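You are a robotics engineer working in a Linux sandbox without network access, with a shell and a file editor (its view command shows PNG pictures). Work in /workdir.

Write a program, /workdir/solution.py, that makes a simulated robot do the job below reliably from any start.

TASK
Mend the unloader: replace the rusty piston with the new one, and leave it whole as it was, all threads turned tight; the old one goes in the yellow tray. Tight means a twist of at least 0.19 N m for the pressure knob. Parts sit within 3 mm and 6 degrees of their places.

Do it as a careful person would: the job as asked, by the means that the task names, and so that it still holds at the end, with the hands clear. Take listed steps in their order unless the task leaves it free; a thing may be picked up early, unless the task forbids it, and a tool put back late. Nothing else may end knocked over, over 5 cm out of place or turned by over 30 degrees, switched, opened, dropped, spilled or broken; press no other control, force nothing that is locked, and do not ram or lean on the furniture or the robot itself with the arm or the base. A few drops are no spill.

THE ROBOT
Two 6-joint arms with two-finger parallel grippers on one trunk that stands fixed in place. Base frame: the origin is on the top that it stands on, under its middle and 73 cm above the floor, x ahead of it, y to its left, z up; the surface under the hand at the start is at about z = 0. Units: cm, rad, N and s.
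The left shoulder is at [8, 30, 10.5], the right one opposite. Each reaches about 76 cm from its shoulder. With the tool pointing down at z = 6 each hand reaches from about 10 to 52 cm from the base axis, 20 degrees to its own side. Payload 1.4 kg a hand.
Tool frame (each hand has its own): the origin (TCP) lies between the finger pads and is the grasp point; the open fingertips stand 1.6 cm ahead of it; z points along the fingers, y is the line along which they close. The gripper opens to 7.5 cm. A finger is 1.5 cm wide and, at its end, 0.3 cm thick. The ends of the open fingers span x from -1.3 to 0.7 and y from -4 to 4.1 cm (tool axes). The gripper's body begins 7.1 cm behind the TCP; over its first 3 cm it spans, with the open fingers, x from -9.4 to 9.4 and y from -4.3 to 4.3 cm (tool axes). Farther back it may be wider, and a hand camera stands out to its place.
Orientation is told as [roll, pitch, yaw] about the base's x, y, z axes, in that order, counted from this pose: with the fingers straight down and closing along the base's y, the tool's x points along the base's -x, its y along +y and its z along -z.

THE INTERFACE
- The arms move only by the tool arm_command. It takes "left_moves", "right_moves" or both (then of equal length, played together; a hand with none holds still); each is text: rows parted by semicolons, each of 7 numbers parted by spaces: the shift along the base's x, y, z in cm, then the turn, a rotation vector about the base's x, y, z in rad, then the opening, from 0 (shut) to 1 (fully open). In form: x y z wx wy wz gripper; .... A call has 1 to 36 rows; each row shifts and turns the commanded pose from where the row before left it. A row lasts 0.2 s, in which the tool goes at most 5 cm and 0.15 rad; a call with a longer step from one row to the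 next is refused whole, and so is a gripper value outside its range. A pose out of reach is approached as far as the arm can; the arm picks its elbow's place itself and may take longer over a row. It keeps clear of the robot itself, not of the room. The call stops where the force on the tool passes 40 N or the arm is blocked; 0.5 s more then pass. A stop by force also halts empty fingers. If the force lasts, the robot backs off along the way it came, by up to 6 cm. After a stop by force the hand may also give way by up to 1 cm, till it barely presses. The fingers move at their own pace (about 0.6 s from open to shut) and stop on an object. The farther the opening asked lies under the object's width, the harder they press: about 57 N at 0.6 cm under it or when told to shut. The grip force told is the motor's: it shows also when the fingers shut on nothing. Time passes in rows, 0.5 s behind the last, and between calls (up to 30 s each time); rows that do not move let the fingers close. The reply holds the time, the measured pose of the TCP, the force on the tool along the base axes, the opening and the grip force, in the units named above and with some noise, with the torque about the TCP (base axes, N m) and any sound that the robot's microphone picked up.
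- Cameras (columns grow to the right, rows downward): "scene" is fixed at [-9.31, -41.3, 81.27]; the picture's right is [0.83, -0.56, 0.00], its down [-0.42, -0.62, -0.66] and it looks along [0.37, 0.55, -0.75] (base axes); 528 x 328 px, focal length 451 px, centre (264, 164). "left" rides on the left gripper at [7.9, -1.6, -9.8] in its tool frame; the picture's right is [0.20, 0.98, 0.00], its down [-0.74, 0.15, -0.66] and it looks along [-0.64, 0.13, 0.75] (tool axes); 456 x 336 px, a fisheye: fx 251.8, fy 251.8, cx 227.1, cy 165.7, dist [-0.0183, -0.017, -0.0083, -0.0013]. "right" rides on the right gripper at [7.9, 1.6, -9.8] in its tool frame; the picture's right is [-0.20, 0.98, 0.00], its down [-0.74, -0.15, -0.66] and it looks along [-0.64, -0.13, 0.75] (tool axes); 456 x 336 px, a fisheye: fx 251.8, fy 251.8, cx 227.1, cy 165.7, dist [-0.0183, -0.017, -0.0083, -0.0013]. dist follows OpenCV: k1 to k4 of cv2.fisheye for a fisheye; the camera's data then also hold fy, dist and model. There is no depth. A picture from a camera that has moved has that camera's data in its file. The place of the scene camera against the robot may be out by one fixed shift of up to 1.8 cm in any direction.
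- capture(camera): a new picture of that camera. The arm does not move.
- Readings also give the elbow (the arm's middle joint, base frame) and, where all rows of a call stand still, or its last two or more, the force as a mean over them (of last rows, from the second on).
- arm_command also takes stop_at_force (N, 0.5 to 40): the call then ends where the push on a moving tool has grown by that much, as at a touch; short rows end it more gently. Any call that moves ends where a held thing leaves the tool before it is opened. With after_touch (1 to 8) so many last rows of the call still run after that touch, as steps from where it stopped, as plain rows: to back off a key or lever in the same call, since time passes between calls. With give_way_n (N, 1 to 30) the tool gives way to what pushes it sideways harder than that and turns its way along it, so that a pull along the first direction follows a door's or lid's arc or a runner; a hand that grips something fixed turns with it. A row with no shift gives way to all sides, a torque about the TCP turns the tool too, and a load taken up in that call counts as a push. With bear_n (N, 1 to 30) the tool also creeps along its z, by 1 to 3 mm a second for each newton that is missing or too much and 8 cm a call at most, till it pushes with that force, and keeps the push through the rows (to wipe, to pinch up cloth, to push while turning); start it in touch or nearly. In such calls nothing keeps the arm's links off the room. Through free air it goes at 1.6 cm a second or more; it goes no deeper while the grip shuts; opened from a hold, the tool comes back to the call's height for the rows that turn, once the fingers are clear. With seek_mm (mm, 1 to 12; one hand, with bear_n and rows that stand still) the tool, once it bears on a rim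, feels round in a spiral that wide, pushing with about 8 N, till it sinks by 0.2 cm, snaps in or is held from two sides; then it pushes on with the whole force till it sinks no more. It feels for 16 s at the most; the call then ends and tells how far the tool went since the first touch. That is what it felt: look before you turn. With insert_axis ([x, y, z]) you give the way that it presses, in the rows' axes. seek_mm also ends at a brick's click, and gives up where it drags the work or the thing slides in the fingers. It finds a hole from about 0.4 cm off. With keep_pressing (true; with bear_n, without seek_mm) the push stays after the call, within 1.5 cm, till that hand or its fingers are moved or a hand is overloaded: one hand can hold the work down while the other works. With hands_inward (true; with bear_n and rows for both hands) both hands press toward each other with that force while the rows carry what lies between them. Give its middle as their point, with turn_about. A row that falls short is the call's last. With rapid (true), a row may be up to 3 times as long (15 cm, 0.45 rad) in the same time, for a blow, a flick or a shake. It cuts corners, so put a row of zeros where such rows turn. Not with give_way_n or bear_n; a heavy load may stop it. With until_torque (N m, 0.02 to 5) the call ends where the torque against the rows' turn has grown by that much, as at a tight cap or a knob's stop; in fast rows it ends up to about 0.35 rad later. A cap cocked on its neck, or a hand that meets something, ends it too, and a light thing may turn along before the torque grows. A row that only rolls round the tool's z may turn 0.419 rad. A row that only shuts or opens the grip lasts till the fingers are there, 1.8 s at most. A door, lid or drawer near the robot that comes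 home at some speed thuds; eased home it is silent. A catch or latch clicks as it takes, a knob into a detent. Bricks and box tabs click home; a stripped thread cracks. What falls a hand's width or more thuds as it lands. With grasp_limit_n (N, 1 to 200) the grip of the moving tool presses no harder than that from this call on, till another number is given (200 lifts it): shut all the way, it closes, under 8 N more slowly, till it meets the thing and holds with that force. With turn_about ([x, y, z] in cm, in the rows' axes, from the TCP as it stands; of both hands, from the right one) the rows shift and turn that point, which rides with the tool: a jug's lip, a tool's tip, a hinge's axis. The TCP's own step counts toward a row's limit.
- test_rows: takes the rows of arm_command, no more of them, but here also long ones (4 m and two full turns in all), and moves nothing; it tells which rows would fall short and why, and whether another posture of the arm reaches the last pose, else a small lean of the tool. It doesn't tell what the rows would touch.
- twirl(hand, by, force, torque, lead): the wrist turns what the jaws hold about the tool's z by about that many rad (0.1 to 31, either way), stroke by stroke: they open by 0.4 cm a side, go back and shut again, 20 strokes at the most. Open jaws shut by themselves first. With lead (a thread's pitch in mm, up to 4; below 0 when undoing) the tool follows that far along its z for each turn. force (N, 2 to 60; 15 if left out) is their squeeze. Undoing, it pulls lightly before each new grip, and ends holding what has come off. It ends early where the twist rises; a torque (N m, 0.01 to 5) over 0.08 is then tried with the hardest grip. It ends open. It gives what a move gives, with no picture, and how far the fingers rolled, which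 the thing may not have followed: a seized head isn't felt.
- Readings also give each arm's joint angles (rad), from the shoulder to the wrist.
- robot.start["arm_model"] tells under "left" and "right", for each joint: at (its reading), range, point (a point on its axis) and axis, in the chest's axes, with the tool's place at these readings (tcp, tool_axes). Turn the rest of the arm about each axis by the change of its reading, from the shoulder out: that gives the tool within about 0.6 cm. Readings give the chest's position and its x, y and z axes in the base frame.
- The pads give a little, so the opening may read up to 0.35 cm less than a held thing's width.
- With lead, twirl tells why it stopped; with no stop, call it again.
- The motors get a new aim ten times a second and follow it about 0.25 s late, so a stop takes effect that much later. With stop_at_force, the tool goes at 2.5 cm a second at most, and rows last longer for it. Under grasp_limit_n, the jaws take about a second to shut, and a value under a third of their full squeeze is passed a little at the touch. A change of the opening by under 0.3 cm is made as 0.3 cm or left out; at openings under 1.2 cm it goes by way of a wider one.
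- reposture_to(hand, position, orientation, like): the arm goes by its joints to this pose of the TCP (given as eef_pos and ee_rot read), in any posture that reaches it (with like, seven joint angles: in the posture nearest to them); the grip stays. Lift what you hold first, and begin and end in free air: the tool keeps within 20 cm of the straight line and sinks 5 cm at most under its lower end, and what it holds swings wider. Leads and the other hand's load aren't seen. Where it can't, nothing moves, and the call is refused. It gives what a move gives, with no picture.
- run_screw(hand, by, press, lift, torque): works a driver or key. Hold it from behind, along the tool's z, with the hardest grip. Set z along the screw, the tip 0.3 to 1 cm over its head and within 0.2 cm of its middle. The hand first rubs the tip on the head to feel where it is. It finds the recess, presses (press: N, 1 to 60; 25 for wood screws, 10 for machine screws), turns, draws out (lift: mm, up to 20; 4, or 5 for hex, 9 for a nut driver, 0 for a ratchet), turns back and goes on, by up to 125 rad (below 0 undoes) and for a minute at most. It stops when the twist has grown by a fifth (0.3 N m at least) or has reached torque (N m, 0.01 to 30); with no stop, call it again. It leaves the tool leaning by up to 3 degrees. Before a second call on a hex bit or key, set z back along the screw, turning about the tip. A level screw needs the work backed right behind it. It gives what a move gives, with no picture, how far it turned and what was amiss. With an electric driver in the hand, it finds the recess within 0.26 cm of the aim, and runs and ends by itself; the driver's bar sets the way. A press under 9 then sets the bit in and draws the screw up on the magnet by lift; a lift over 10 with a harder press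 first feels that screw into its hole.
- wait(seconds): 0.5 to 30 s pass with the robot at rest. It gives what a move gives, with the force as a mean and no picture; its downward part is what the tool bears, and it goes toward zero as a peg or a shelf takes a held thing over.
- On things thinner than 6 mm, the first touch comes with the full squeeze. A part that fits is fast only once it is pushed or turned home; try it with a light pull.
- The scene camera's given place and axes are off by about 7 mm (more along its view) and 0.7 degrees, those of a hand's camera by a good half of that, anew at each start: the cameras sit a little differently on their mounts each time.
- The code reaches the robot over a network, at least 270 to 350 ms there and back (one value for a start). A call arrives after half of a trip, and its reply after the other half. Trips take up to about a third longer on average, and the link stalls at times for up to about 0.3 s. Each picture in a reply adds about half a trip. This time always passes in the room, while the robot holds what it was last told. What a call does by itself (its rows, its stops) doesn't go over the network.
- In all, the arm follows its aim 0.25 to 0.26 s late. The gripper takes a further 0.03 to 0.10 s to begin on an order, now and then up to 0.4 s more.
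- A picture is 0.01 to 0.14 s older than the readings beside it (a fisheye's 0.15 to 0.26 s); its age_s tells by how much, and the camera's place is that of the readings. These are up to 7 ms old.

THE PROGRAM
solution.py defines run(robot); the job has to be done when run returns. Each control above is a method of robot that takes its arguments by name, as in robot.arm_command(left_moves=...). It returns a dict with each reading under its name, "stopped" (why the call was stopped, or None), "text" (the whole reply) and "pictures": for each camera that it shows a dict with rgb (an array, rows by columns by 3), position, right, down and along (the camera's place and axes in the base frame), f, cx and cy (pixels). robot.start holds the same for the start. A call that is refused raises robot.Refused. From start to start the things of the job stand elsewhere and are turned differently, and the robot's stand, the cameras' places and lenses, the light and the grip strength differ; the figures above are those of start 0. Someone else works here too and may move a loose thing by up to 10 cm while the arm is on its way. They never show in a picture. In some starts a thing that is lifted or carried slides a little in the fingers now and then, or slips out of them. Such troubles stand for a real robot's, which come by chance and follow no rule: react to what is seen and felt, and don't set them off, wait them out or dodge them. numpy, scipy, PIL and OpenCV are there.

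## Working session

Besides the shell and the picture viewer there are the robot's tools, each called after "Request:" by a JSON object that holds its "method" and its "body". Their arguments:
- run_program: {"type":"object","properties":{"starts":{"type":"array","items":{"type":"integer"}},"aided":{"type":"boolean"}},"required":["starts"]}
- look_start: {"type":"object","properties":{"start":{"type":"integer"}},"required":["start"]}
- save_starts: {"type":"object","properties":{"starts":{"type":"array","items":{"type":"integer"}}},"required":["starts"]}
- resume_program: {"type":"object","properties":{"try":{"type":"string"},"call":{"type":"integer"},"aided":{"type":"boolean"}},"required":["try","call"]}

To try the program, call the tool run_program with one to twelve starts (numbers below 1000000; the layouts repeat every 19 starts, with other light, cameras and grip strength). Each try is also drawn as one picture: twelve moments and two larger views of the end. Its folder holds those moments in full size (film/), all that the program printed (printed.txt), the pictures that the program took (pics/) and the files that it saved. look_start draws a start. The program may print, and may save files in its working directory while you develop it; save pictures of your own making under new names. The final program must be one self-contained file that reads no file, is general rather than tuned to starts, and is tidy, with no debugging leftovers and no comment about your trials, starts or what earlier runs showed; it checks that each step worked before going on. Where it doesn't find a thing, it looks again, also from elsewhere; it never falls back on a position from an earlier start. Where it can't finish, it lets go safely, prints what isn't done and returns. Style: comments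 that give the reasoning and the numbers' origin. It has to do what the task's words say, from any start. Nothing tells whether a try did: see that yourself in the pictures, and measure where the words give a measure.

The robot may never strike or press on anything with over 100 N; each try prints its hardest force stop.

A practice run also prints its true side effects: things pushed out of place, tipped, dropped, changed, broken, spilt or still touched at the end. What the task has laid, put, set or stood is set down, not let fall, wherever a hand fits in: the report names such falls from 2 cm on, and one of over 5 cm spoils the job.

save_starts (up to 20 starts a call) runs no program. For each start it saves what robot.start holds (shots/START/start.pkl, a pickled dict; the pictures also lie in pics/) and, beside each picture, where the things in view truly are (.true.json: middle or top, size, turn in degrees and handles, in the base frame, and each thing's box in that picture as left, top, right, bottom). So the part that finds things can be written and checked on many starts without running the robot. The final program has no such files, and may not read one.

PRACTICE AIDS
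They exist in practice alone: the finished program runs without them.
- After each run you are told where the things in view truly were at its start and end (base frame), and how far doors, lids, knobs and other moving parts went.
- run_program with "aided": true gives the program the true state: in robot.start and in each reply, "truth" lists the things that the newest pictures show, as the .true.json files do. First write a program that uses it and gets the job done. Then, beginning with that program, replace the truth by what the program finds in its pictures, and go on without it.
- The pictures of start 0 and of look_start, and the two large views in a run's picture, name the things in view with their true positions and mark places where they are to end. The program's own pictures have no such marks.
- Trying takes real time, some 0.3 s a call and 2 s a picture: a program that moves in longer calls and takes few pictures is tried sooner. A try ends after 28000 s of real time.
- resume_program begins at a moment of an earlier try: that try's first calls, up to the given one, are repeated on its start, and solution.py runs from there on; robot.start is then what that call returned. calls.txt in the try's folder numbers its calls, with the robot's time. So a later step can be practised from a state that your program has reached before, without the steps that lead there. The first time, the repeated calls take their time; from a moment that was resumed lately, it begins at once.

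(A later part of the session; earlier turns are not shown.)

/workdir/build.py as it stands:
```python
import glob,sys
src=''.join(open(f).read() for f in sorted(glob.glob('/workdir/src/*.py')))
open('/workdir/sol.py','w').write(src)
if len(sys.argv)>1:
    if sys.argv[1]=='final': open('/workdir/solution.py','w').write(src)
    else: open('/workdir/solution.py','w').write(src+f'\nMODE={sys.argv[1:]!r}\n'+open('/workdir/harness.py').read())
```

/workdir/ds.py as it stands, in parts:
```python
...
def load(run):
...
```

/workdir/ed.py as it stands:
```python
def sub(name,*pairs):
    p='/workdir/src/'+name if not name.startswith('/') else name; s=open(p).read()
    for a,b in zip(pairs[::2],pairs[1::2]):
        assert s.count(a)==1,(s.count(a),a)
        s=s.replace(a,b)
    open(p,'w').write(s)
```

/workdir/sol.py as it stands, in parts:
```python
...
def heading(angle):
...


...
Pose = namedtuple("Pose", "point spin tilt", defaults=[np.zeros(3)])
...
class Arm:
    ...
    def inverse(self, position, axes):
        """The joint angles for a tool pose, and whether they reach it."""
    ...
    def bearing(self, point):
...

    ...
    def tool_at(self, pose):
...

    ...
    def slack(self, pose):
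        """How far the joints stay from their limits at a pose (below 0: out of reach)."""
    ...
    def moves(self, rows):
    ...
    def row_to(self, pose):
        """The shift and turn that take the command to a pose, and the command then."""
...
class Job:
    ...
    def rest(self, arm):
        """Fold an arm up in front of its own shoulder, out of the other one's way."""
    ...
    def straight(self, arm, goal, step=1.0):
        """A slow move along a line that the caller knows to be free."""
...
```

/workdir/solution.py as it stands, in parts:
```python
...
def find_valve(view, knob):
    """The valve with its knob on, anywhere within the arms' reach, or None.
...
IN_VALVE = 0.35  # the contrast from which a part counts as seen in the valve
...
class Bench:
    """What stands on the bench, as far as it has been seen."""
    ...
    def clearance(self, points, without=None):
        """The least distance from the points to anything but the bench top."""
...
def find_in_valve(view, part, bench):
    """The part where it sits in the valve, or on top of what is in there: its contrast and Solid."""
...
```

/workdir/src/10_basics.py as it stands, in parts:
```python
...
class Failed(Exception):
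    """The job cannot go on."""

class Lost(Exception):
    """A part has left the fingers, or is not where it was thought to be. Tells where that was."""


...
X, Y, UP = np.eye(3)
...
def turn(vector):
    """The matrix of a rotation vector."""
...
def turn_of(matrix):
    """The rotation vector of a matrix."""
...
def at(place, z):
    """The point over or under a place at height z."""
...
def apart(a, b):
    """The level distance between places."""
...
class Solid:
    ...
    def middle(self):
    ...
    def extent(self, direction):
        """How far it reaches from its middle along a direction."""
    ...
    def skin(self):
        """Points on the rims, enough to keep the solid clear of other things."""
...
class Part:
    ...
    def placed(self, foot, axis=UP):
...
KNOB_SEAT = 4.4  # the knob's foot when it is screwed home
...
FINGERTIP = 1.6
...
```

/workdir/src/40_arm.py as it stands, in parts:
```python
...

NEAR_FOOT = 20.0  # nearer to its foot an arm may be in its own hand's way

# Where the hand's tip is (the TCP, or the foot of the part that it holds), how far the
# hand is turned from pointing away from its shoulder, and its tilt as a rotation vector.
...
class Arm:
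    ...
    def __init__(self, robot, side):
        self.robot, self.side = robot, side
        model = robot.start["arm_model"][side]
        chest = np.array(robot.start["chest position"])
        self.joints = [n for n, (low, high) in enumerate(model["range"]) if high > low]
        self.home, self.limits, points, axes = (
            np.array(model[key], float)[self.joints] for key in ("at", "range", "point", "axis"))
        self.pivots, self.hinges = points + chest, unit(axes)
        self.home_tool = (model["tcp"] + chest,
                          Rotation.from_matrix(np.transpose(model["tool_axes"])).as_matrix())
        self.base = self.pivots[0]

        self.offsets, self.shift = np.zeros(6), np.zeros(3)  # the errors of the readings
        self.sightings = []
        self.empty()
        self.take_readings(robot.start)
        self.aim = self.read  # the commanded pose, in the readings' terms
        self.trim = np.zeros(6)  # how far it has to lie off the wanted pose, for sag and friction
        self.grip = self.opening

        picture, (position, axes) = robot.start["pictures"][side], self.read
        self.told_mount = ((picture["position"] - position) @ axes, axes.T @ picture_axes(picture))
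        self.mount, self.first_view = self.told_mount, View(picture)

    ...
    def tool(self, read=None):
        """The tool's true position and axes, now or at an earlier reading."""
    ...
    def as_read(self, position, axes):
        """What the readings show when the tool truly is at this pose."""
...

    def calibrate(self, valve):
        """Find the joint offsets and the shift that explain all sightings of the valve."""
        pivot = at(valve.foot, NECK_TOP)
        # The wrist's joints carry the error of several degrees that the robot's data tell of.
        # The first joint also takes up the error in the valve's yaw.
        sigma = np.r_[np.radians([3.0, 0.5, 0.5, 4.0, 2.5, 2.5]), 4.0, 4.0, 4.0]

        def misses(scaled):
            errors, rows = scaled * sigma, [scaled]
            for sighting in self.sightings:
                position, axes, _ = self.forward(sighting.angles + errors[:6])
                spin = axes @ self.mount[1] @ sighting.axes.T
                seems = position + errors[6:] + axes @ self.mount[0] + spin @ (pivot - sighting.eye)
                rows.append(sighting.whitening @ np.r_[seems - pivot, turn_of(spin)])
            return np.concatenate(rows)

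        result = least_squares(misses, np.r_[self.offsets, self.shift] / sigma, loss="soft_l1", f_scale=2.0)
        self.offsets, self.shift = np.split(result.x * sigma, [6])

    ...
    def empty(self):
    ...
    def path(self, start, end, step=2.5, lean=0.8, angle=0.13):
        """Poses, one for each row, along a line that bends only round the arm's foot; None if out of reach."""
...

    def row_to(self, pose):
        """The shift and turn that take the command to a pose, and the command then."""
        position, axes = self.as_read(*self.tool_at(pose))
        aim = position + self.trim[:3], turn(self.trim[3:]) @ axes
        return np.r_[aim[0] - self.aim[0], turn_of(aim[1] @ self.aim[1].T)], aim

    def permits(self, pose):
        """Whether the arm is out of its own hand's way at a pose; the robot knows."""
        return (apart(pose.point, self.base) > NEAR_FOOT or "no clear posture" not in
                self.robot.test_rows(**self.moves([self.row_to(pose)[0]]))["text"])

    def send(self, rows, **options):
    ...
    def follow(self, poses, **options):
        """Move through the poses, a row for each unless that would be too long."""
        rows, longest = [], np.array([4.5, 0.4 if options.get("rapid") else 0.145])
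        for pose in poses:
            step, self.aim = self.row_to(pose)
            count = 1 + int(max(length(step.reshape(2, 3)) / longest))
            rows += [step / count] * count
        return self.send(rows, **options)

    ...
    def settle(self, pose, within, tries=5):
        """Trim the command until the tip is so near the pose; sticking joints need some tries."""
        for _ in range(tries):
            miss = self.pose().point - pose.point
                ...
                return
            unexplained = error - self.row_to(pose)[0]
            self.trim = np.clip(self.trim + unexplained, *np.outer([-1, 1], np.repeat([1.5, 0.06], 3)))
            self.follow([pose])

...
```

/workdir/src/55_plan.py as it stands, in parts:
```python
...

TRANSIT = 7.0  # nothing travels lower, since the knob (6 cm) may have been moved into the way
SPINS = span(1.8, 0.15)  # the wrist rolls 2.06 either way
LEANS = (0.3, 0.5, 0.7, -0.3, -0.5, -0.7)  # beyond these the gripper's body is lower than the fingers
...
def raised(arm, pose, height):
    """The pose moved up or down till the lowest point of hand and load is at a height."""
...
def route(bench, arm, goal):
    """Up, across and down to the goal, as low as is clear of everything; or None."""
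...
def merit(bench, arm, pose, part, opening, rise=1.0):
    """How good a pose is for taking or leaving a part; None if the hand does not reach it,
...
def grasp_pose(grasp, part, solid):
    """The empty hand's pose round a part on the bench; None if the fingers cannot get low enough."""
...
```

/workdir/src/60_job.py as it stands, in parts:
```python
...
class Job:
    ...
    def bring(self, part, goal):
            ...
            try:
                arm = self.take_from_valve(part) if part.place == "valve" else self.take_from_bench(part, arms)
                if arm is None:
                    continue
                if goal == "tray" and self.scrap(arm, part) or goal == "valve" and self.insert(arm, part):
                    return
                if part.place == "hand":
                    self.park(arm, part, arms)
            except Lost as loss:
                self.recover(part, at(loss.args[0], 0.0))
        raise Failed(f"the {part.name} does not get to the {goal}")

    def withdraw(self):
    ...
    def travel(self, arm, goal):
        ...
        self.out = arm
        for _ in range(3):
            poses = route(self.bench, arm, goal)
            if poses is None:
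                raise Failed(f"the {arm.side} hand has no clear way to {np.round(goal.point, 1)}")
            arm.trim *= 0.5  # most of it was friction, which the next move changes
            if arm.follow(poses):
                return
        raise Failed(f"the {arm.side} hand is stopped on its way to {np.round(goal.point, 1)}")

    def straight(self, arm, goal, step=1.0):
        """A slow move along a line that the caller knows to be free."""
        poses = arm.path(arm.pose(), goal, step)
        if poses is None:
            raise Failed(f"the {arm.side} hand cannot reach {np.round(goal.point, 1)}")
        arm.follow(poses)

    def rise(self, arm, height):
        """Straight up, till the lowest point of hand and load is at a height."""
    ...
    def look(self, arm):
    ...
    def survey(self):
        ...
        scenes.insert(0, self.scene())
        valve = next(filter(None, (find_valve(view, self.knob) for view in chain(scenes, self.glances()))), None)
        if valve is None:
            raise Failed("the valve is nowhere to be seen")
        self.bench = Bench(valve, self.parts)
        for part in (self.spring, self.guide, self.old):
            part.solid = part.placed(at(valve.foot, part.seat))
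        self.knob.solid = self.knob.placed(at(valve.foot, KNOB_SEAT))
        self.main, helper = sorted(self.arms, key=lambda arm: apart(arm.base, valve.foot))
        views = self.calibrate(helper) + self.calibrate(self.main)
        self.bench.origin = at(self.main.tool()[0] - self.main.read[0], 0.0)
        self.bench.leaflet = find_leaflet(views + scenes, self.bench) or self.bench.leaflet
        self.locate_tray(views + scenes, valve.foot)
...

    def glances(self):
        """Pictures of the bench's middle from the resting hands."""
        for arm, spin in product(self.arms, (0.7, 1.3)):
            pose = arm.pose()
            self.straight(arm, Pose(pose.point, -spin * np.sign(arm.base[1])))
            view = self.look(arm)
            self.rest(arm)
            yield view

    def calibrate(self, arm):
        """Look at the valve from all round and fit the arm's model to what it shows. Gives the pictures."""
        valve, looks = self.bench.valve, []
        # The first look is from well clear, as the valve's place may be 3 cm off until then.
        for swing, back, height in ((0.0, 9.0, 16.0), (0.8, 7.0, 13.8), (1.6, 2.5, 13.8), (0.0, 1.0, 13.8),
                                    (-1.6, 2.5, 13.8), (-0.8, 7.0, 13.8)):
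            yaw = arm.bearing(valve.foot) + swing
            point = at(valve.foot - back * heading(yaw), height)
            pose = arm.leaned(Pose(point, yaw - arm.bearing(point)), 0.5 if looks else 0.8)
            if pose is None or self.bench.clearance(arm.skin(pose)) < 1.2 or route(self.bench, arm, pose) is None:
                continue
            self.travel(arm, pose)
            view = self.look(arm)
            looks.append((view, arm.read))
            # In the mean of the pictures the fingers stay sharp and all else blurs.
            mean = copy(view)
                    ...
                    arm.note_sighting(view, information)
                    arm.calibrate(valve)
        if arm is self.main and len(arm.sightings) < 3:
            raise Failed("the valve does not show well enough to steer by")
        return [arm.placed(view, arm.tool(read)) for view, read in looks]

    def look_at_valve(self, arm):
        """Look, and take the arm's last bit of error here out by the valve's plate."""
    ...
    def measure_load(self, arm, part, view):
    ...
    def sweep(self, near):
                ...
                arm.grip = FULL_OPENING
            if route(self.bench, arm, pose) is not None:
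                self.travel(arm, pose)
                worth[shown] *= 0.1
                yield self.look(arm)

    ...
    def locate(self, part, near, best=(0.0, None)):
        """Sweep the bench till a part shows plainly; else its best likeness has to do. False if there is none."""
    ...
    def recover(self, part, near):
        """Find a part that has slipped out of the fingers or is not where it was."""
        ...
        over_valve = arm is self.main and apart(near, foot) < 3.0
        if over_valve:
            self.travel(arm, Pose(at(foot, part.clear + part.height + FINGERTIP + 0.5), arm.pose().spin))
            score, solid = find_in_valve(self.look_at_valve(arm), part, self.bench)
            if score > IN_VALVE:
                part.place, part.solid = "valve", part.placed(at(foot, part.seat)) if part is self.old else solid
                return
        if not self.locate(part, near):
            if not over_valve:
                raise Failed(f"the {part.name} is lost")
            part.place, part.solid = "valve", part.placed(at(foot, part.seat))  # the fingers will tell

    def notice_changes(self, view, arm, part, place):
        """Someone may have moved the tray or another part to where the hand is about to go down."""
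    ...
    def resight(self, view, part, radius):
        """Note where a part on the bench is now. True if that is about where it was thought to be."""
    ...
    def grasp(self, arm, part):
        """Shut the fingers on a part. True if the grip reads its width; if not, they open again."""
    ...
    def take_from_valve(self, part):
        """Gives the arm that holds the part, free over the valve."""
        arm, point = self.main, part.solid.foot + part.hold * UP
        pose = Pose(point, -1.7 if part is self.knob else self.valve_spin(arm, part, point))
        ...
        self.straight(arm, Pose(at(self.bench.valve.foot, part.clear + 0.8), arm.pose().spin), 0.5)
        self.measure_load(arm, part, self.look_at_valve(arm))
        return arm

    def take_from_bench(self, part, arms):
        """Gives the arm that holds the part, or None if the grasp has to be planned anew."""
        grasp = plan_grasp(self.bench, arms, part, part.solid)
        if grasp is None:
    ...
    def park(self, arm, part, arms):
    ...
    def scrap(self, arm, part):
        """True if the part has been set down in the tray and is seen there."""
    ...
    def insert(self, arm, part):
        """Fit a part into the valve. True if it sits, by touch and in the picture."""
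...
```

```bash
cd /workdir && python - <<'E'
import pickle,glob,collections,re
seen=collections.Counter()
for f in sorted(glob.glob('runs/02[2-4]_start*/log.pkl')):
    L=pickle.load(open(f,'rb'))['log']
    for name,kw,o in L:
        if name=='test_rows':
            t=re.sub(r'-?\d+\.?\d*','N',o['text'])
            if seen[t]==0: print(f,kw,o['text'],list(o.keys()),'\n')
            seen[t]+=1
        elif name=='arm_command' and ('out of reach' in o['text'] or o['stopped']):
            t=re.sub(r'-?\d+\.?\d*','N',str(o['stopped'])+str([(k,o[k]) for k in o if 'reach' in k]))
            if seen[t]==0: print(f,o['stopped'],[(k,o[k]) for k in o if 'reach' in k],'\n')
            seen[t]+=1
print(seen.values())
E
tail -30 runs/024_start22/out.txt | cut -c1-330; cat t35.py
```

```text
runs/023_start4/log.pkl {'right_moves': '-12.11216 -17.08116 -6.10188 0.00111 -0.00025 -0.12149 0.00000'} every row is in reach ['stopped', 'text', 'every row is in reach', 'truth', 'pictures'] 

runs/023_start4/log.pkl stopped in row 3 (right hand): the held thing left the tool; the commanded pose is now the measured one [] 

runs/024_start22/log.pkl None [('left hand out of reach, approached as far as the arm can', "row 13 (row 13: the arm would meet the robot's body; short by 0.5 cm and 0.0 rad)")] 

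runs/024_start24/log.pkl stopped in row 1 (left hand): the force on the tool passed its limit at 40 N (the readings are from after the stop); the commanded pose is now the measured one [] 

dict_values([8, 1, 3, 1])
   #123 t245.7 l n1 [34.27, 1.96, 7.62] [-0.04, -0.019, -0.88] F[-2.7, 3.1, -0.4] Tz0.02 op1.04  
   #124 t247.9 l n7 [34.15, 1.94, 11.27] [-0.04, -0.032, -0.88] F[-2.3, 1.8, -1.7] Tz-0.04 op1.04  
  HELD rusty piston #125 true-believed (tool axes) [ 0.07 -0.07 -0.06] tilt 1 believed 0.8
  VALVEFIX [ 0.01 -0.01  0.05]
> scrap left rusty piston #125 t247.9
   #126 t251.8 l n12 [18.93, 7.07, 11.57] [-0.042, -0.016, -0.99] F[-0.2, 0.1, -1.5] Tz-0.02 op1.06  
  DROP drop=rusty:tray:0.9
   #127 t255.4 l n14 [16.63, 9.89, 7.22] [-0.049, -0.897, -0.895] F[1.8, 0.0, 1.7] Tz-0.06 op1.06  !! [('left hand out of reach, approached as far as the arm can', "row 13 (row 13: the arm would meet the robot's body; short by 0.5 cm and 0.0 rad)")]
   #128 t258.1 l n10 [16.72, 10.03, 7.21] [-0.045, -0.909, -0.897] F[0.4, -2.5, 0.9] Tz0.02 op1.06  !! [('left hand out of reach, approached as far as the arm can', "row 9 (row 9: the arm would meet the robot's body; short by 0.5 cm and 0.0 rad)")]
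   #129 t260.7 l n10 [16.78, 9.52, 7.16] [-0.04, -0.908, -0.895] F[0.0, 0.0, 1.1] Tz0.0 op1.06  !! [('left hand out of reach, approached as far as the arm can', "row 9 (row 9: the arm would meet the robot's body; short by 0.3 cm and 0.0 rad)")]
Stopped: the left hand is stopped on its way to [18.4  8.2  4. ]. Not done: rusty piston to the tray, new piston to the valve, guide to the valve, spring to the valve, knob to the valve.
> withdraw  #129 t260.7
> park left rusty piston #129 t260.7
  SPOT rusty piston (array([16.77, -4.96,  0.  ]), np.float64(-0.0)) pitch 0.01
   #130 t264.8 l n15 [18.27, -6.12, 11.85] [-0.042, -0.023, -1.212] F[0.1, -0.5, -0.4] Tz0.04 op1.06  
  HELD rusty piston #131 true-believed (tool axes) [-0.72  0.02  0.28] tilt 0 believed 0.6
  FOUND spring #131 r6.0 0.94 (array([24.36, -2.05,  1.63]), 0)
   #132 t268.0 l n7 [18.33, -6.17, 5.68] [-0.045, -0.03, -1.211] F[0.4, -1.5, 0.7] Tz0.04 op1.06  
   #133 t269.0 l n1 [18.27, -6.31, 5.38] [-0.046, -0.032, -1.213] F[-0.3, -1.6, 0.5] Tz-0.03 op1.06  
   #134 t270.1 l n1 [18.16, -6.06, 4.81] [-0.049, -0.014, -1.211] F[-0.2, 1.8, 0.0] Tz0.0 op1.06  
   #135 t271.2 l n1 [18.1, -6.12, 4.81] [-0.049, -0.018, -1.213] F[1.2, -2.6, 4.3] Tz-0.04 op1.06  
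   #136 t272.4 l n1 [18.19, -6.05, 4.82] [-0.047, -0.018, -1.213] F[-1.5, 3.5, -2.1] Tz0.0 op1.06  
   #137 t273.6 l n1 [18.09, -6.19, 4.88] [-0.051, -0.023, -1.211] F[0.2, 1.3, -0.1] Tz-0.01 op4.36  
   #138 t275.5 l n5 [18.17, -6.18, 9.33] [-0.05, -0.021, -1.211] F[1.3, -4.1, 1.0] Tz0.01 op4.36  
  FOUND rusty piston #139 r2.0 0.83 (array([16.9 , -5.01,  2.28]), 0)
  PART rusty piston #139 [ 0.38 -0.6  -0.13] tilt 0 believed 0 same at [16.9  -5.01  2.28]
> rest left #139 t275.5
   #140 t282.2 l n25 [20.83, 31.6, 16.17] [-0.044, -0.012, 0.258] F[-0.3, -0.9, -0.2] Tz0.01 op4.36  
END
cpu 13 t 282.2 calls 140
from ds import *
import os,json,time
def col(v):
    places=grid(np.arange(10.,36.),span(20.,1.)); balance(v,places[v.sees(places)]); return v
knob=make_parts()[0]
def cands(view,half):
    out=[]
    for top in red_discs(view):
        if not (8 < top[0] < 50 and abs(top[1]) < 30): continue
        best=(-9,None)
        for yaw in span(np.pi / 2, 0.05):
            valve = Valve(at(top, 0.0), yaw)
            outline = visible(view, plate_outline(valve, view.eye), valve.solids() + [knob.placed(at(top, KNOB_SEAT))])
            outline = kept(outline, outline.layers == DARK)
            if len(outline.points) < 25: continue
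            pixels, normals = view.edges(outline)
            rows = view.project(outline.points + grid(span(half, 0.2), span(half, 0.2))[:, None])
            round_it = view.value(BRIGHT, outline.points + 1.2 * outline.outward)
            score = contrast(view, outline, rows, normals, 1.5).max() - 2 * np.mean(round_it > 1.4)
            if score>best[0]: best=score,valve
        if best[1]: out.append(best)
    return out
def rep(tag,V,half):
    T=[];F=[]
    for n,v,c in V:
        C=cands(v,half); t=[x for x in C if apart(x[1].foot,c)<6]
        T.append((t[0][0],apart(t[0][1].foot,c),np.degrees(t[0][1].yaw)) if t else (0,0,0)); F.append(max([x[0] for x in C if apart(x[1].foot,c)>=6]+[0]))
        if T[-1][0]<.5 or F[-1]>.3 or abs(T[-1][2])>7: print('  ',n,np.array(T[-1]),round(F[-1],2))
    T=np.array(T); print(tag,half,len(T),'true pct',np.percentile(T[:,0],[10,25,50]),'err max',T[:,1].max().round(1),'yaw sd',T[:,2].std().round(1),'false max',max(F))
ims=[]
for r in runs('021','023','024'):
    D=load(r); c=D[0].bench.valve.foot-D[0].bench.origin
    for side in('left','right'):
        for s in [s for s in D if s.side==side][:2]:
            v=col(View(s.pic,s.raw['mount'],7.5))
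            for sc,va in cands(v,1.6):
                if sc>.52 and apart(va.foot,c)>6 and len(ims)<18: ims.append(crop(v,at(va.foot,6),60,2,[plate_outline(va,v.eye).points,at(va.foot,DISC_TOP)+1.1*heading(np.arange(20)*.314)],gain=1.5,text=f'{sc:.2f} {np.round(va.foot[:2]-c[:2])}'))
show(ims,6)
```

```bash
cd /workdir && python build.py && cp solution.py solution_prev.py && cat sol.py > solution.py && cat >> solution.py <<'E'

def run(robot):
    import pickle
    job=Job(robot); arm=job.arms[0]
    for a in job.arms: job.rest(a)
    rng=np.random.default_rng(0); out=[]
    while len(out)<400:
        p=np.array([rng.uniform(5,28),rng.uniform(-18,28),rng.uniform(2,13)]); spin=rng.uniform(-1.8,1.8); pitch=rng.choice([0,0,0,.3,-.3,.5,-.5,.7,-.7])
        pose=Pose(p,spin,-pitch*heading(arm.bearing(p)+spin+np.pi/2))
        if arm.slack(pose)<.03: continue
        try: t=robot.test_rows(**arm.moves([arm.row_to(pose)[0]]))['text']
        except robot.Refused as e: t='REFUSED '+str(e)
        out.append((p,spin,pitch,arm.tool_at(pose),arm.inverse(*arm.tool_at(pose))[0],t))
    pickle.dump(out,open('perm.pkl','wb'))
E
```

```text
(no output)
```

Request:
{"method": "run_program", "body": {"starts": [0], "aided": true}}

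```text
start 0: the program ran to its end; ended at 124 s after 402 calls; force stops 0; side effects: none; picture: runs/027_start0/film.png
truly, at the start (base frame, cm): new piston middle [38.5, 5.2, 2.2], turned -63.0 degrees; pressure knob middle [29.5, 2.0, 7.4], turned -90.0 degrees; scrap top [16.3, -1.6, 0.4], turned 167.0 degrees; green spray tip middle [37.3, 31.5, 2.1], turned -90.0 degrees; red spray tip middle [32.9, 31.5, 2.1], turned -90.0 degrees; nozzle cone middle [30.5, -28.0, 3.4], turned -90.0 degrees; rotor middle [33.5, -36.0, 1.9], turned -90.0 degrees; black spray tip middle [28.5, 31.5, 2.1], turned -90.0 degrees; white spray tip middle [24.1, 31.5, 2.1], turned -90.0 degrees; gauze filter middle [24.5, -36.0, 1.3], turned -90.0 degrees; yellow spray tip middle [19.7, 31.5, 2.1], turned -90.0 degrees; nozzle inlet body middle [30.5, -47.0, 2.2], turned -90.0 degrees; control panel middle [32.0, 51.5, 2.3], turned -90.0 degrees; leaflet middle [57.9, -47.0, 13.3], turned -90.0 degrees; hour meter middle [18.5, 39.0, 1.3], turned -102.0 degrees; leaflet middle [57.9, 51.5, 13.3], turned -90.0 degrees
truly, at the end (base frame, cm): new piston middle [38.5, 5.2, 2.2], turned -63.0 degrees; pressure knob middle [29.5, 2.0, 7.4], turned -90.0 degrees; scrap top [16.3, -1.6, 0.4], turned 167.0 degrees; yellow spray tip middle [19.7, 31.5, 2.1], turned -90.0 degrees; white spray tip middle [24.1, 31.5, 2.1], turned -90.0 degrees; black spray tip middle [28.5, 31.5, 2.1], turned -90.0 degrees; gauze filter middle [24.5, -36.0, 1.3], turned -90.0 degrees; hour meter middle [18.5, 39.0, 1.3], turned -102.0 degrees; nozzle cone middle [30.5, -28.0, 3.4], turned -90.0 degrees; red spray tip middle [32.9, 31.5, 2.1], turned -90.0 degrees; rotor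 middle [33.5, -36.0, 1.9], turned -90.0 degrees; pressure gauge middle [18.3, 47.0, 1.4], turned -65.0 degrees; green spray tip middle [37.3, 31.5, 2.1], turned -90.0 degrees; nozzle inlet body middle [30.5, -47.0, 2.2], turned -90.0 degrees; control panel middle [32.0, 51.5, 2.3], turned -90.0 degrees; soap knob middle [18.8, 53.9, 0.9], turned -130.0 degrees
```

```bash
cd /workdir && python - <<'E'
import pickle,re,collections,numpy as np
np.set_printoptions(suppress=True,precision=1,linewidth=200)
D=pickle.load(open('runs/027_start0/perm.pkl','rb'))
C=collections.defaultdict(list)
for d in D: C[re.sub(r'-?\d+\.?\d*','N',d[-1])].append(d)
for k,v in C.items():
    print(len(v),v[0][-1])
    if len(v)<100:
        for p,spin,pitch,(pos,ax),q,t in v[:14]:
            print('    ',p,round(spin,1),pitch,'from base',round(np.hypot(p[0]-6,p[1]-30),1),'body',pos-8.6*ax[:,2],'wrist',pos-20*ax[:,2]-4.4*ax[:,0])
E
```

```text
4 left hand would fall short: row 1 (row 1: joint 6 at its end (1 is at the shoulder); short by 23.7 cm and 1.815 rad; another posture of the arm reaches the last pose)
     [19.7 -5.6  2.5] -1.7 0.0 from base 38.1 body [19.7 -5.6 11.1] wrist [15.3 -6.4 22.5]
     [18.6 -8.5  8.7] -1.7 0.0 from base 40.5 body [18.6 -8.5 17.3] wrist [14.3 -9.1 28.7]
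     [ 13.9 -15.8   9.2] -1.8 -0.5 from base 46.5 body [  9.8 -15.7  16.8] wrist [  0.5 -15.6  24.7]
     [ 16.9 -10.5   2.9] -1.7 -0.5 from base 41.9 body [ 12.8 -11.1  10.4] wrist [  3.6 -12.6  18.3]
310 every row is in reach
30 left hand would fall short: row 1 (row 1: the arm would meet the robot's body; short by 3.8 cm and 0.297 rad; no clear posture reaches the last pose from here; it does with the tool turned by [-0.244, 0.087, 0.0] rad about the base axes)
     [11.9  1.4  2.3] -1.4 0.0 from base 29.2 body [11.9  1.4 10.9] wrist [ 7.9 -0.4 22.3]
     [ 5.4 16.9  7.6] 1.5 -0.5 from base 13.1 body [ 9.5 16.6 15.2] wrist [18.8 15.9 23.1]
     [ 6.4 15.4  3. ] -0.4 0.3 from base 14.6 body [ 7.3 17.8 11.2] wrist [ 7.  17.  23.4]
     [12.4 18.6  4.5] -0.5 -0.5 from base 13.0 body [12.5 14.5 12. ] wrist [12.7  5.2 19.9]
     [18.  25.1  6.3] -1.2 0.5 from base 12.9 body [18.1 29.2 13.8] wrist [18.1 30.8 25.9]
     [10.  -1.6  4.5] -0.8 -0.3 from base 31.9 body [ 8.4 -3.6 12.7] wrist [ 3.8 -9.6 22.3]
     [ 5.2 -4.5  6.4] 1.7 -0.7 from base 34.5 body [10.7 -4.  13. ] wrist [21.4 -2.9 18.9]
     [ 5.6 12.6  4.4] 0.3 -0.5 from base 17.4 body [ 6.7  8.6 12. ] wrist [ 9.  -0.4 19.9]
     [ 7.9 10.3  5. ] -0.4 -0.5 from base 19.7 body [ 6.6  6.4 12.5] wrist [ 3.6 -2.4 20.4]
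     [ 9.2 18.   5. ] 0.2 0.7 from base 12.4 body [ 6.6 22.8 11.6] wrist [ 4.7 26.3 23.1]
     [20.7 20.8  8.4] 0.1 0.7 from base 17.4 body [15.8 23.4 14.9] wrist [12.4 25.3 26.5]
     [ 5.2 18.1  6.2] -1.4 -0.3 from base 12.0 body [ 2.7 17.8 14.4] wrist [-4.8 17.1 24. ]
     [9.1 4.1 3.4] -0.7 0.0 from base 26.1 body [ 9.1  4.1 12. ] wrist [ 6.7  0.4 23.4]
     [ 9.  -0.1  9.4] -1.7 -0.5 from base 30.3 body [ 4.9  0.2 17. ] wrist [-4.4  0.9 24.9]
15 left hand would fall short: row 1 (row 1: the arm would meet the robot's body; short by 7.2 cm and 0.716 rad; another posture of the arm reaches the last pose)
     [ 8.1 15.2  7.8] -0.7 0.3 from base 15.0 body [ 9.4 17.4 16. ] wrist [ 9.  16.7 28.2]
     [12.4  9.3  5.7] -0.4 0.5 from base 21.6 body [12.8 13.4 13.3] wrist [12.9 15.  25.4]
     [ 5.9 15.7  8.8] -1.7 -0.7 from base 14.3 body [ 0.4 16.4 15.3] wrist [-10.2  17.8  21.2]
     [  8.4 -14.   10.1] 1.3 0.7 from base 44.0 body [  3.  -12.8  16.7] wrist [ -0.9 -11.9  28.2]
     [ 8.7 -1.7  2.1] 1.5 0.0 from base 31.8 body [ 8.7 -1.7 10.7] wrist [13.1 -1.5 22.1]
     [10.5 -5.6  6.1] 1.6 0.7 from base 35.8 body [ 5.  -6.3 12.7] wrist [ 1.1 -6.9 24.3]
     [ 11.3 -14.6   9.5] 1.1 0.7 from base 44.9 body [  6.2 -12.6  16.1] wrist [  2.5 -11.1  27.6]
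     [ 5.9 -9.3  3. ] -0.6 0.3 from base 39.3 body [ 7.4 -7.2 11.2] wrist [ 6.9 -7.9 23.4]
     [19.9 16.4  2.6] -0.8 0.7 from base 19.4 body [20.1 22.   9.1] wrist [20.2 25.9 20.7]
     [ 7.  -4.   9.1] -0.8 0.0 from base 34.0 body [ 7.  -4.  17.7] wrist [ 3.9 -7.  29.1]
     [ 5.8 16.2 10.7] 1.7 0.0 from base 13.8 body [ 5.8 16.2 19.3] wrist [10.2 16.6 30.7]
     [  6.2 -16.9   8.3] 1.0 0.5 from base 46.9 body [  2.7 -14.8  15.9] wrist [  1.3 -14.   28. ]
     [12.3 -2.1 11.8] 1.5 0.7 from base 32.7 body [ 6.8 -2.8 18.4] wrist [ 2.8 -3.2 29.9]
     [ 6.8 18.   8.3] -1.5 0.0 from base 12.0 body [ 6.8 18.  16.9] wrist [ 2.5 17.5 28.3]
1 left hand would fall short: row 1 (row 1: joint 6 at its end (1 is at the shoulder); short by 21.9 cm and 1.78 rad; no clear posture reaches the last pose from here; it does with the tool turned by [-0.052, 0.524, 0.0] rad about the base axes)
     [6.2 0.6 4.2] -1.5 0.0 from base 29.4 body [ 6.2  0.6 12.8] wrist [ 1.8  0.2 24.2]
35 left hand would fall short: row 1 (row 1: the arm would meet the robot's body; short by 13.1 cm and 1.292 rad; no clear posture reaches the last pose from here)
     [ 6.5 20.7  2.7] -0.6 0.0 from base 9.3 body [ 6.5 20.7 11.3] wrist [ 4.4 16.8 22.7]
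     [14.3 23.9  2.5] 1.2 0.7 from base 10.4 body [ 9.6 21.1  9.1] wrist [ 6.1 19.1 20.6]
     [ 6.7  5.  10.2] -1.2 -0.5 from base 25.0 body [ 2.9  3.3 17.7] wrist [-5.5 -0.7 25.6]
     [ 6.5 20.4  6.2] -0.6 -0.7 from base 9.6 body [ 3.5 15.8 12.8] wrist [-2.3  6.8 18.7]
     [ 7.9 15.4  5.1] -1.1 -0.7 from base 14.7 body [ 3.3 12.3 11.7] wrist [-5.6  6.4 17.5]
     [12.6 25.4  4.2] 0.0 0.3 from base 8.0 body [10.4 26.8 12.4] wrist [11.1 26.3 24.6]
     [ 9.5 26.7  9.4] 0.1 0.0 from base 4.8 body [ 9.5 26.7 18. ] wrist [13.  24.1 29.4]
     [5.3 4.2 4. ] 1.7 -0.3 from base 25.8 body [ 7.8  4.5 12.2] wrist [15.3  5.2 21.8]
     [ 8.8 19.1  2.2] -0.5 -0.3 from base 11.2 body [ 8.3 16.6 10.5] wrist [ 6.8  9.2 20.1]
     [15.6 25.7  2.3] -1.6 -0.7 from base 10.5 body [13.3 20.6  8.9] wrist [ 9.  10.8 14.8]
     [ 7.8 21.   4.8] -0.9 0.0 from base 9.2 body [ 7.8 21.  13.4] wrist [ 5.  17.7 24.8]
     [7.  2.7 5.2] 0.1 0.0 from base 27.4 body [ 7.   2.7 13.8] wrist [ 7.6 -1.7 25.2]
     [ 6.6 20.7  6.6] -0.4 0.5 from base 9.3 body [ 7.9 24.6 14.1] wrist [ 8.4 26.2 26.3]
     [ 7.6 17.4  2.2] -0.9 -0.7 from base 12.7 body [ 3.5 13.6  8.8] wrist [-4.4  6.4 14.7]
1 left hand would fall short: row 1 (row 1: joint 4, 6 at its end (1 is at the shoulder); short by 28.2 cm and 1.798 rad; another posture of the arm reaches the last pose)
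     [ 17.5 -12.8   6.5] -1.8 0.3 from base 44.3 body [ 20.  -12.7  14.7] wrist [ 19.2 -12.8  26.9]
1 left hand would fall short: row 1 (row 1: joint 4, 6 at its end (1 is at the shoulder); short by 27.5 cm and 1.676 rad; no clear posture reaches the last pose from here; it does with the tool turned by [0.052, 0.262, 0.0] rad about the base axes)
     [ 5.7 -9.7 10.5] -1.7 0.0 from base 39.7 body [ 5.7 -9.7 19.1] wrist [ 1.4 -8.9 30.5]
3 left hand would fall short: row 1 (row 1: joint 4 at its end (1 is at the shoulder); short by 8.8 cm and 0.681 rad; no clear posture reaches the last pose from here)
     [11.7 26.5  9.1] 1.5 -0.7 from base 6.7 body [15.1 30.9 15.7] wrist [21.6 39.4 21.6]
     [ 6.1 -5.7  2.7] -1.7 0.0 from base 35.7 body [ 6.1 -5.7 11.3] wrist [ 1.8 -5.4 22.7]
     [  7.  -15.6   4.4] -1.5 0.0 from base 45.6 body [  7.  -15.6  13. ] wrist [  2.6 -16.   24.4]
```

```bash
cd /workdir && cat sol.py > solution.py && cat >> solution.py <<'E'

def run(robot):
    job=Job(robot); arm,other=job.arms
    for a in job.arms: job.rest(a)
    job.straight(other,Pose(np.array([24.,0,12]),0.),3.)
    for p in ([24,0,12],[24,0,5],[24,6,5],[24,10,5],[24,14,5],[20,-10,5]):
        pose=Pose(np.array(p,float),0.)
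        print(p,robot.test_rows(**arm.moves([arm.row_to(pose)[0]]))['text'])
    z=np.zeros(6)
    print(robot.test_rows(**arm.moves([z,arm.row_to(Pose(np.array([24.,0,5]),0.))[0]]),**other.moves([other.row_to(Pose(np.array([21.,-33,12]),0.))[0],z]))['text'])
E
```

```text
(no output)
```

Request:
{"method": "run_program", "body": {"starts": [2], "aided": true}}

```text
start 2: the program ran to its end; ended at 10 s after 10 calls; force stops 0; side effects: none; picture: runs/028_start2/film.png
truly, at the start (base frame, cm): new piston middle [19.6, 20.4, 2.2], turned 55.0 degrees; pressure knob middle [34.5, 7.0, 7.4], turned -90.0 degrees; scrap top [24.4, -5.8, 0.4], turned -85.0 degrees; rotor middle [38.5, -31.0, 1.9], turned -90.0 degrees; red spray tip middle [37.9, 36.5, 2.1], turned -90.0 degrees; green spray tip middle [42.3, 36.5, 2.1], turned -90.0 degrees; nozzle cone middle [35.5, -23.0, 3.4], turned -90.0 degrees; black spray tip middle [33.5, 36.5, 2.1], turned -90.0 degrees; gauze filter middle [29.5, -31.0, 1.3], turned -90.0 degrees; white spray tip middle [29.1, 36.5, 2.1], turned -90.0 degrees; nozzle inlet body middle [35.5, -42.0, 2.2], turned -90.0 degrees; yellow spray tip middle [24.7, 36.5, 2.1], turned -90.0 degrees; hour meter middle [23.5, 44.0, 1.3], turned -102.0 degrees; leaflet middle [62.9, -42.0, 13.3], turned -90.0 degrees; control panel middle [37.0, 56.5, 2.3], turned -90.0 degrees; leaflet middle [57.5, 6.8, 13.3], turned -86.0 degrees
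truly, at the end (base frame, cm): new piston middle [19.6, 20.4, 2.2], turned 55.0 degrees; pressure knob middle [34.5, 7.0, 7.4], turned -90.0 degrees; scrap top [24.4, -5.8, 0.4], turned -85.0 degrees; yellow tray middle [24.4, -5.8, 1.1], turned -85.0 degrees; yellow spray tip middle [24.7, 36.5, 2.1], turned -90.0 degrees; white spray tip middle [29.1, 36.5, 2.1], turned -90.0 degrees; hour meter middle [23.5, 44.0, 1.3], turned -102.0 degrees; black spray tip middle [33.5, 36.5, 2.1], turned -90.0 degrees; red spray tip middle [37.9, 36.5, 2.1], turned -90.0 degrees; pressure gauge middle [23.3, 52.0, 1.4], turned -65.0 degrees; green spray tip middle [42.3, 36.5, 2.1], turned -90.0 degrees; nozzle cone middle [35.5, -23.0, 3.4], turned -90.0 degrees; soap knob middle [23.8, 58.9, 0.9], turned -130.0 degrees; control panel middle [37.0, 56.5, 2.3], turned -90.0 degrees; leaflet middle [57.5, 6.8, 13.3], turned -86.0 degrees; rocker unit middle [23.5, 64.5, 1.4], turned -75.0 degrees
[24, 0, 12] left hand would fall short: row 1 (row 1: the arm would meet the other arm; short by 19.8 cm and 0.733 rad; no clear posture reaches the last pose from here)
[24, 0, 5] left hand would fall short: row 1 (row 1: the arm would meet the other arm; short by 20.6 cm and 0.716 rad; no clear posture reaches the last pose from here)
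[24, 6, 5] left hand would fall short: row 1 (row 1: the arm would meet the other arm; short by 14.9 cm and 0.559 rad; no clear posture reaches the last pose from here)
[24, 10, 5] left hand would fall short: row 1 (row 1: the arm would meet the other arm; short by 10.9 cm and 0.436 rad; no clear posture reaches the last pose from here)
[24, 14, 5] left hand would fall short: row 1 (row 1: the arm would meet the other arm; short by 6.6 cm and 0.279 rad; no clear posture reaches the last pose from here; it does with the tool turned by [-0.384, 0.349, 0.0] rad about the base axes)
[20, -10, 5] left hand would fall short: row 1 (row 1: the arm would meet the other arm; short by 31.0 cm and 0.995 rad; no clear posture reaches the last pose from here)
every row is in reach
```

```bash
cd /workdir && python - <<'E'
from ed import sub
sub('10_basics.py','''class Lost(Exception):''','''class Blocked(Failed):
    """A hand does not get where it should."""


class Lost(Exception):''')
sub('40_arm.py','''        self.offsets, self.shift = np.zeros(6), np.zeros(3)  # the errors of the readings
        self.sightings = []
        self.empty()
''','''        self.uncalibrate()
        self.empty()
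''','''    def calibrate(self, valve):
''','''    def uncalibrate(self):
        self.offsets, self.shift = np.zeros(6), np.zeros(3)  # the errors of the readings
        self.sightings = []

    def calibrate(self, valve):
''','''    def row_to(self, pose):
        """The shift and turn that take the command to a pose, and the command then."""
        position, axes = self.as_read(*self.tool_at(pose))
        aim = position + self.trim[:3], turn(self.trim[3:]) @ axes
        return np.r_[aim[0] - self.aim[0], turn_of(aim[1] @ self.aim[1].T)], aim

    def permits(self, pose):
        """Whether the arm is out of its own hand's way at a pose; the robot knows."""
        return (apart(pose.point, self.base) > NEAR_FOOT or "no clear posture" not in
                self.robot.test_rows(**self.moves([self.row_to(pose)[0]]))["text"])
''','''    def steps_to(self, poses):
        """The shifts and turns that take the command through poses, and the command then."""
        steps, aim = [], self.aim
        for pose in poses:
            position, axes = self.as_read(*self.tool_at(pose))
            before, aim = aim, (position + self.trim[:3], turn(self.trim[3:]) @ axes)
            steps.append(np.r_[aim[0] - before[0], turn_of(aim[1] @ before[1].T)])
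        return steps, aim

    def permits(self, pose):
        """Whether the hand can come down to a pose without meeting the robot's body; the robot knows."""
        over = pose._replace(point=at(pose.point, max(pose.point[2], TRANSIT + FINGERTIP)))
        legs = [self.path(self.pose(), over, step=8.0, angle=0.5), self.path(over, pose, step=4.0)]
        return None not in legs and "robot's body" not in self.robot.test_rows(
            **self.moves(self.steps_to(chain(*legs))[0]))["text"]
''','''        rows, longest = [], np.array([4.5, 0.4 if options.get("rapid") else 0.145])
        for pose in poses:
            step, self.aim = self.row_to(pose)
''','''        rows, longest = [], np.array([4.5, 0.4 if options.get("rapid") else 0.145])
        steps, self.aim = self.steps_to(poses)
        for step in steps:
''','''            unexplained = error - self.row_to(pose)[0]
''','''            unexplained = error - self.steps_to([pose])[0][0]
''','''NEAR_FOOT = 20.0  # nearer to its foot an arm may be in its own hand's way
''','''NEAR_FOOT = 20.0  # nearer to its foot an arm may be in its own hand's way
TRANSIT = 7.0  # nothing travels lower, since the knob (6 cm) may have been moved into the way
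''')
sub('55_plan.py','''TRANSIT = 7.0  # nothing travels lower, since the knob (6 cm) may have been moved into the way
''','')
sub('60_job.py','''            try:
                arm = self.take_from_valve(part) if part.place == "valve" else self.take_from_bench(part, arms)
                if arm is None:
                    continue
                if goal == "tray" and self.scrap(arm, part) or goal == "valve" and self.insert(arm, part):
                    return
                if part.place == "hand":
                    self.park(arm, part, arms)
            except Lost as loss:
                self.recover(part, at(loss.args[0], 0.0))
''','''            try:
                if part.place == "valve":
                    self.take_from_valve(part)
                elif part.place == "bench" and not self.take_from_bench(part, arms):
                    continue
                if goal == "tray" and self.scrap(self.out, part) or goal == "valve" and self.insert(self.out, part):
                    return
                if part.place == "hand":
                    self.park(self.out, part, arms)
            except Blocked as trouble:
                print(f"Planning anew: {trouble}.")
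            except Lost as loss:
                self.recover(part, at(loss.args[0], 0.0))
''','''        for _ in range(3):
            poses = route(self.bench, arm, goal)
            if poses is None:
                raise Failed(f"the {arm.side} hand has no clear way to {np.round(goal.point, 1)}")
            arm.trim *= 0.5  # most of it was friction, which the next move changes
            if arm.follow(poses):
                return
        raise Failed(f"the {arm.side} hand is stopped on its way to {np.round(goal.point, 1)}")
''','''        arm.trim *= 0.5  # most of it was friction, which the next move changes
        poses = route(self.bench, arm, goal)
        if poses is None or not arm.follow(poses):
            raise Blocked(f"the {arm.side} hand has no clear way to {np.round(goal.point, 1)}")
''','''            raise Failed(f"the {arm.side} hand cannot reach''','''            raise Blocked(f"the {arm.side} hand cannot reach''',
'''        valve = next(filter(None, (find_valve(view, self.knob) for view in chain(scenes, self.glances()))), None)
        if valve is None:
            raise Failed("the valve is nowhere to be seen")
        self.bench = Bench(valve, self.parts)
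        for part in (self.spring, self.guide, self.old):
            part.solid = part.placed(at(valve.foot, part.seat))
        self.knob.solid = self.knob.placed(at(valve.foot, KNOB_SEAT))
        self.main, helper = sorted(self.arms, key=lambda arm: apart(arm.base, valve.foot))
        views = self.calibrate(helper) + self.calibrate(self.main)
        self.bench.origin = at(self.main.tool()[0] - self.main.read[0], 0.0)
''','''        for valve in filter(None, (find_valve(view, self.knob) for view in chain(scenes, self.glances()))):
            self.bench = Bench(valve, self.parts)
            for part in (self.spring, self.guide, self.old):
                part.solid = part.placed(at(valve.foot, part.seat))
            self.knob.solid = self.knob.placed(at(valve.foot, KNOB_SEAT))
            self.main, helper = sorted(self.arms, key=lambda arm: apart(arm.base, valve.foot))
            views = self.calibrate(self.main)
            if len(self.main.sightings) >= 3:
                break
            self.rest(self.main)
            self.main.uncalibrate()
            self.bench = None
        else:
            raise Failed("the valve is nowhere to be seen")
        self.bench.origin = at(self.main.tool()[0] - self.main.read[0], 0.0)
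        views += self.calibrate(helper)
''','''        """Pictures of the bench's middle from the resting hands."""
        for arm, spin in product(self.arms, (0.7, 1.3)):
            pose = arm.pose()
            self.straight(arm, Pose(pose.point, -spin * np.sign(arm.base[1])))
''','''        """Pictures of the bench's middle from each hand, taken high over all that stands there."""
        for (x, y, spin), arm in product(((18.0, 14.0, 0.0), (20.0, 8.0, 0.8), (22.0, 12.0, -0.6)), self.arms):
            side = np.sign(arm.base[1])
            self.straight(arm, Pose(np.array([x, side * y, 16.0]), side * spin), 3.5)
''','''            if pose is None or self.bench.clearance(arm.skin(pose)) < 1.2 or route(self.bench, arm, pose) is None:
                continue
            self.travel(arm, pose)
''','''            if pose is None or self.bench.clearance(arm.skin(pose)) < 1.2 or not self.gets_to(arm, pose):
                continue
''','''                    arm.calibrate(valve)
        if arm is self.main and len(arm.sightings) < 3:
            raise Failed("the valve does not show well enough to steer by")
''','''                    arm.calibrate(valve)
            if arm is self.main and not arm.sightings:
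                break  # it is not there, so the closer looks would be blind moves
''','''    def straight(self, arm, goal, step=1.0):
''','''    def gets_to(self, arm, goal):
        """Travel to a pose that the job can do without. True if the hand is there."""
        with suppress(Blocked):
            if route(self.bench, arm, goal) is not None and arm.permits(goal):
                self.travel(arm, goal)
                return True
        return False

    def straight(self, arm, goal, step=1.0):
''','''            if route(self.bench, arm, pose) is not None:
                self.travel(arm, pose)
                worth''','''            if self.gets_to(arm, pose):
                worth''',
'''        if over_valve:
            self.travel(arm, Pose(at(foot, part.clear + part.height + FINGERTIP + 0.5), arm.pose().spin))
            score, solid = find_in_valve(self.look_at_valve(arm), part, self.bench)
            if score > IN_VALVE:
                part.place, part.solid = "valve", part.placed(at(foot, part.seat)) if part is self.old else solid
                return
        if not self.locate(part, near):
            if not over_valve:
                raise Failed(f"the {part.name} is lost")
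            part.place, part.solid = "valve", part.placed(at(foot, part.seat))  # the fingers will tell
''','''        seated = part.placed(at(foot, part.seat))
        if over_valve:
            self.travel(arm, Pose(at(foot, part.clear + part.height + FINGERTIP + 0.5), arm.pose().spin))
            score, solid = find_in_valve(self.look_at_valve(arm), part, self.bench)
            if score > IN_VALVE:
                part.place = "valve"
                part.solid = solid if solid.foot[2] > part.seat + 0.3 and part is not self.old else seated
                return
        if not self.locate(part, near):
            if not over_valve:
                raise Failed(f"the {part.name} is lost")
            part.place, part.solid = "valve", seated  # the fingers will tell
''','''        """Gives the arm that holds the part, free over the valve."""
''','''        """Lift a part till it hangs free over the valve."""
''','''        self.measure_load(arm, part, self.look_at_valve(arm))
        return arm

    def take_from_bench(self, part, arms):
        """Gives the arm that holds the part, or None if the grasp has to be planned anew."""
''','''        self.measure_load(arm, part, self.look_at_valve(arm))

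    def take_from_bench(self, part, arms):
        """Lift a part, with a look at each stage of the way down. False if the grasp has to be planned anew."""
''','''        view = self.look(arm)
        if not self.resight(view, part, 12.0):
            return None
        self.notice_changes(view, arm, part, part.solid.middle)
        pose = grasp_pose(grasp, part, part.solid)
        if pose is None or merit(self.bench, arm, pose, part, grasp.opening) is None:
            return None
        self.straight(arm, raised(arm, pose, part.solid.middle[2] + part.solid.extent(UP) + 1.0))
        self.straight(arm, pose)
        arm.settle(pose, 0.15)
        if not self.resight(self.look(arm), part, 2.0):
            return None
        arm.settle(grasp_pose(grasp, part, part.solid) or pose, 0.12)
        if not self.grasp(arm, part):
            return None
        self.rise(arm, 2.5)
        self.measure_load(arm, part, self.look(arm))
        return arm
''','''        for last in (False, True):
            view = self.look(arm)
            if not self.resight(view, part, 12.0):
                return False
            self.notice_changes(view, arm, part, part.solid.middle)
            pose = grasp_pose(grasp, part, part.solid)
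            if pose is None or merit(self.bench, arm, pose, part, grasp.opening) is None:
                return False
            top = part.solid.middle[2] + part.solid.extent(UP)
            self.straight(arm, pose if last else raised(arm, pose, top + 1.0))
        arm.settle(pose, 0.15)
        if not self.resight(self.look(arm), part, 2.0):
            return False
        arm.settle(grasp_pose(grasp, part, part.solid) or pose, 0.12)
        if not self.grasp(arm, part):
            return False
        self.rise(arm, 2.5)
        self.measure_load(arm, part, self.look(arm))
        return True
''')
E
grep -n "row_to" src/*.py harness.py; python build.py dev; python -c "import ast;ast.parse(open('solution.py').read())"
```

```text
(no output)
```

```bash
cd /workdir && python build.py dev 22:rusty:tray:0.9,spring:valve:0.9 21:spring:bench:0.9,new:valve:0.9
```

```text
(no output)
```

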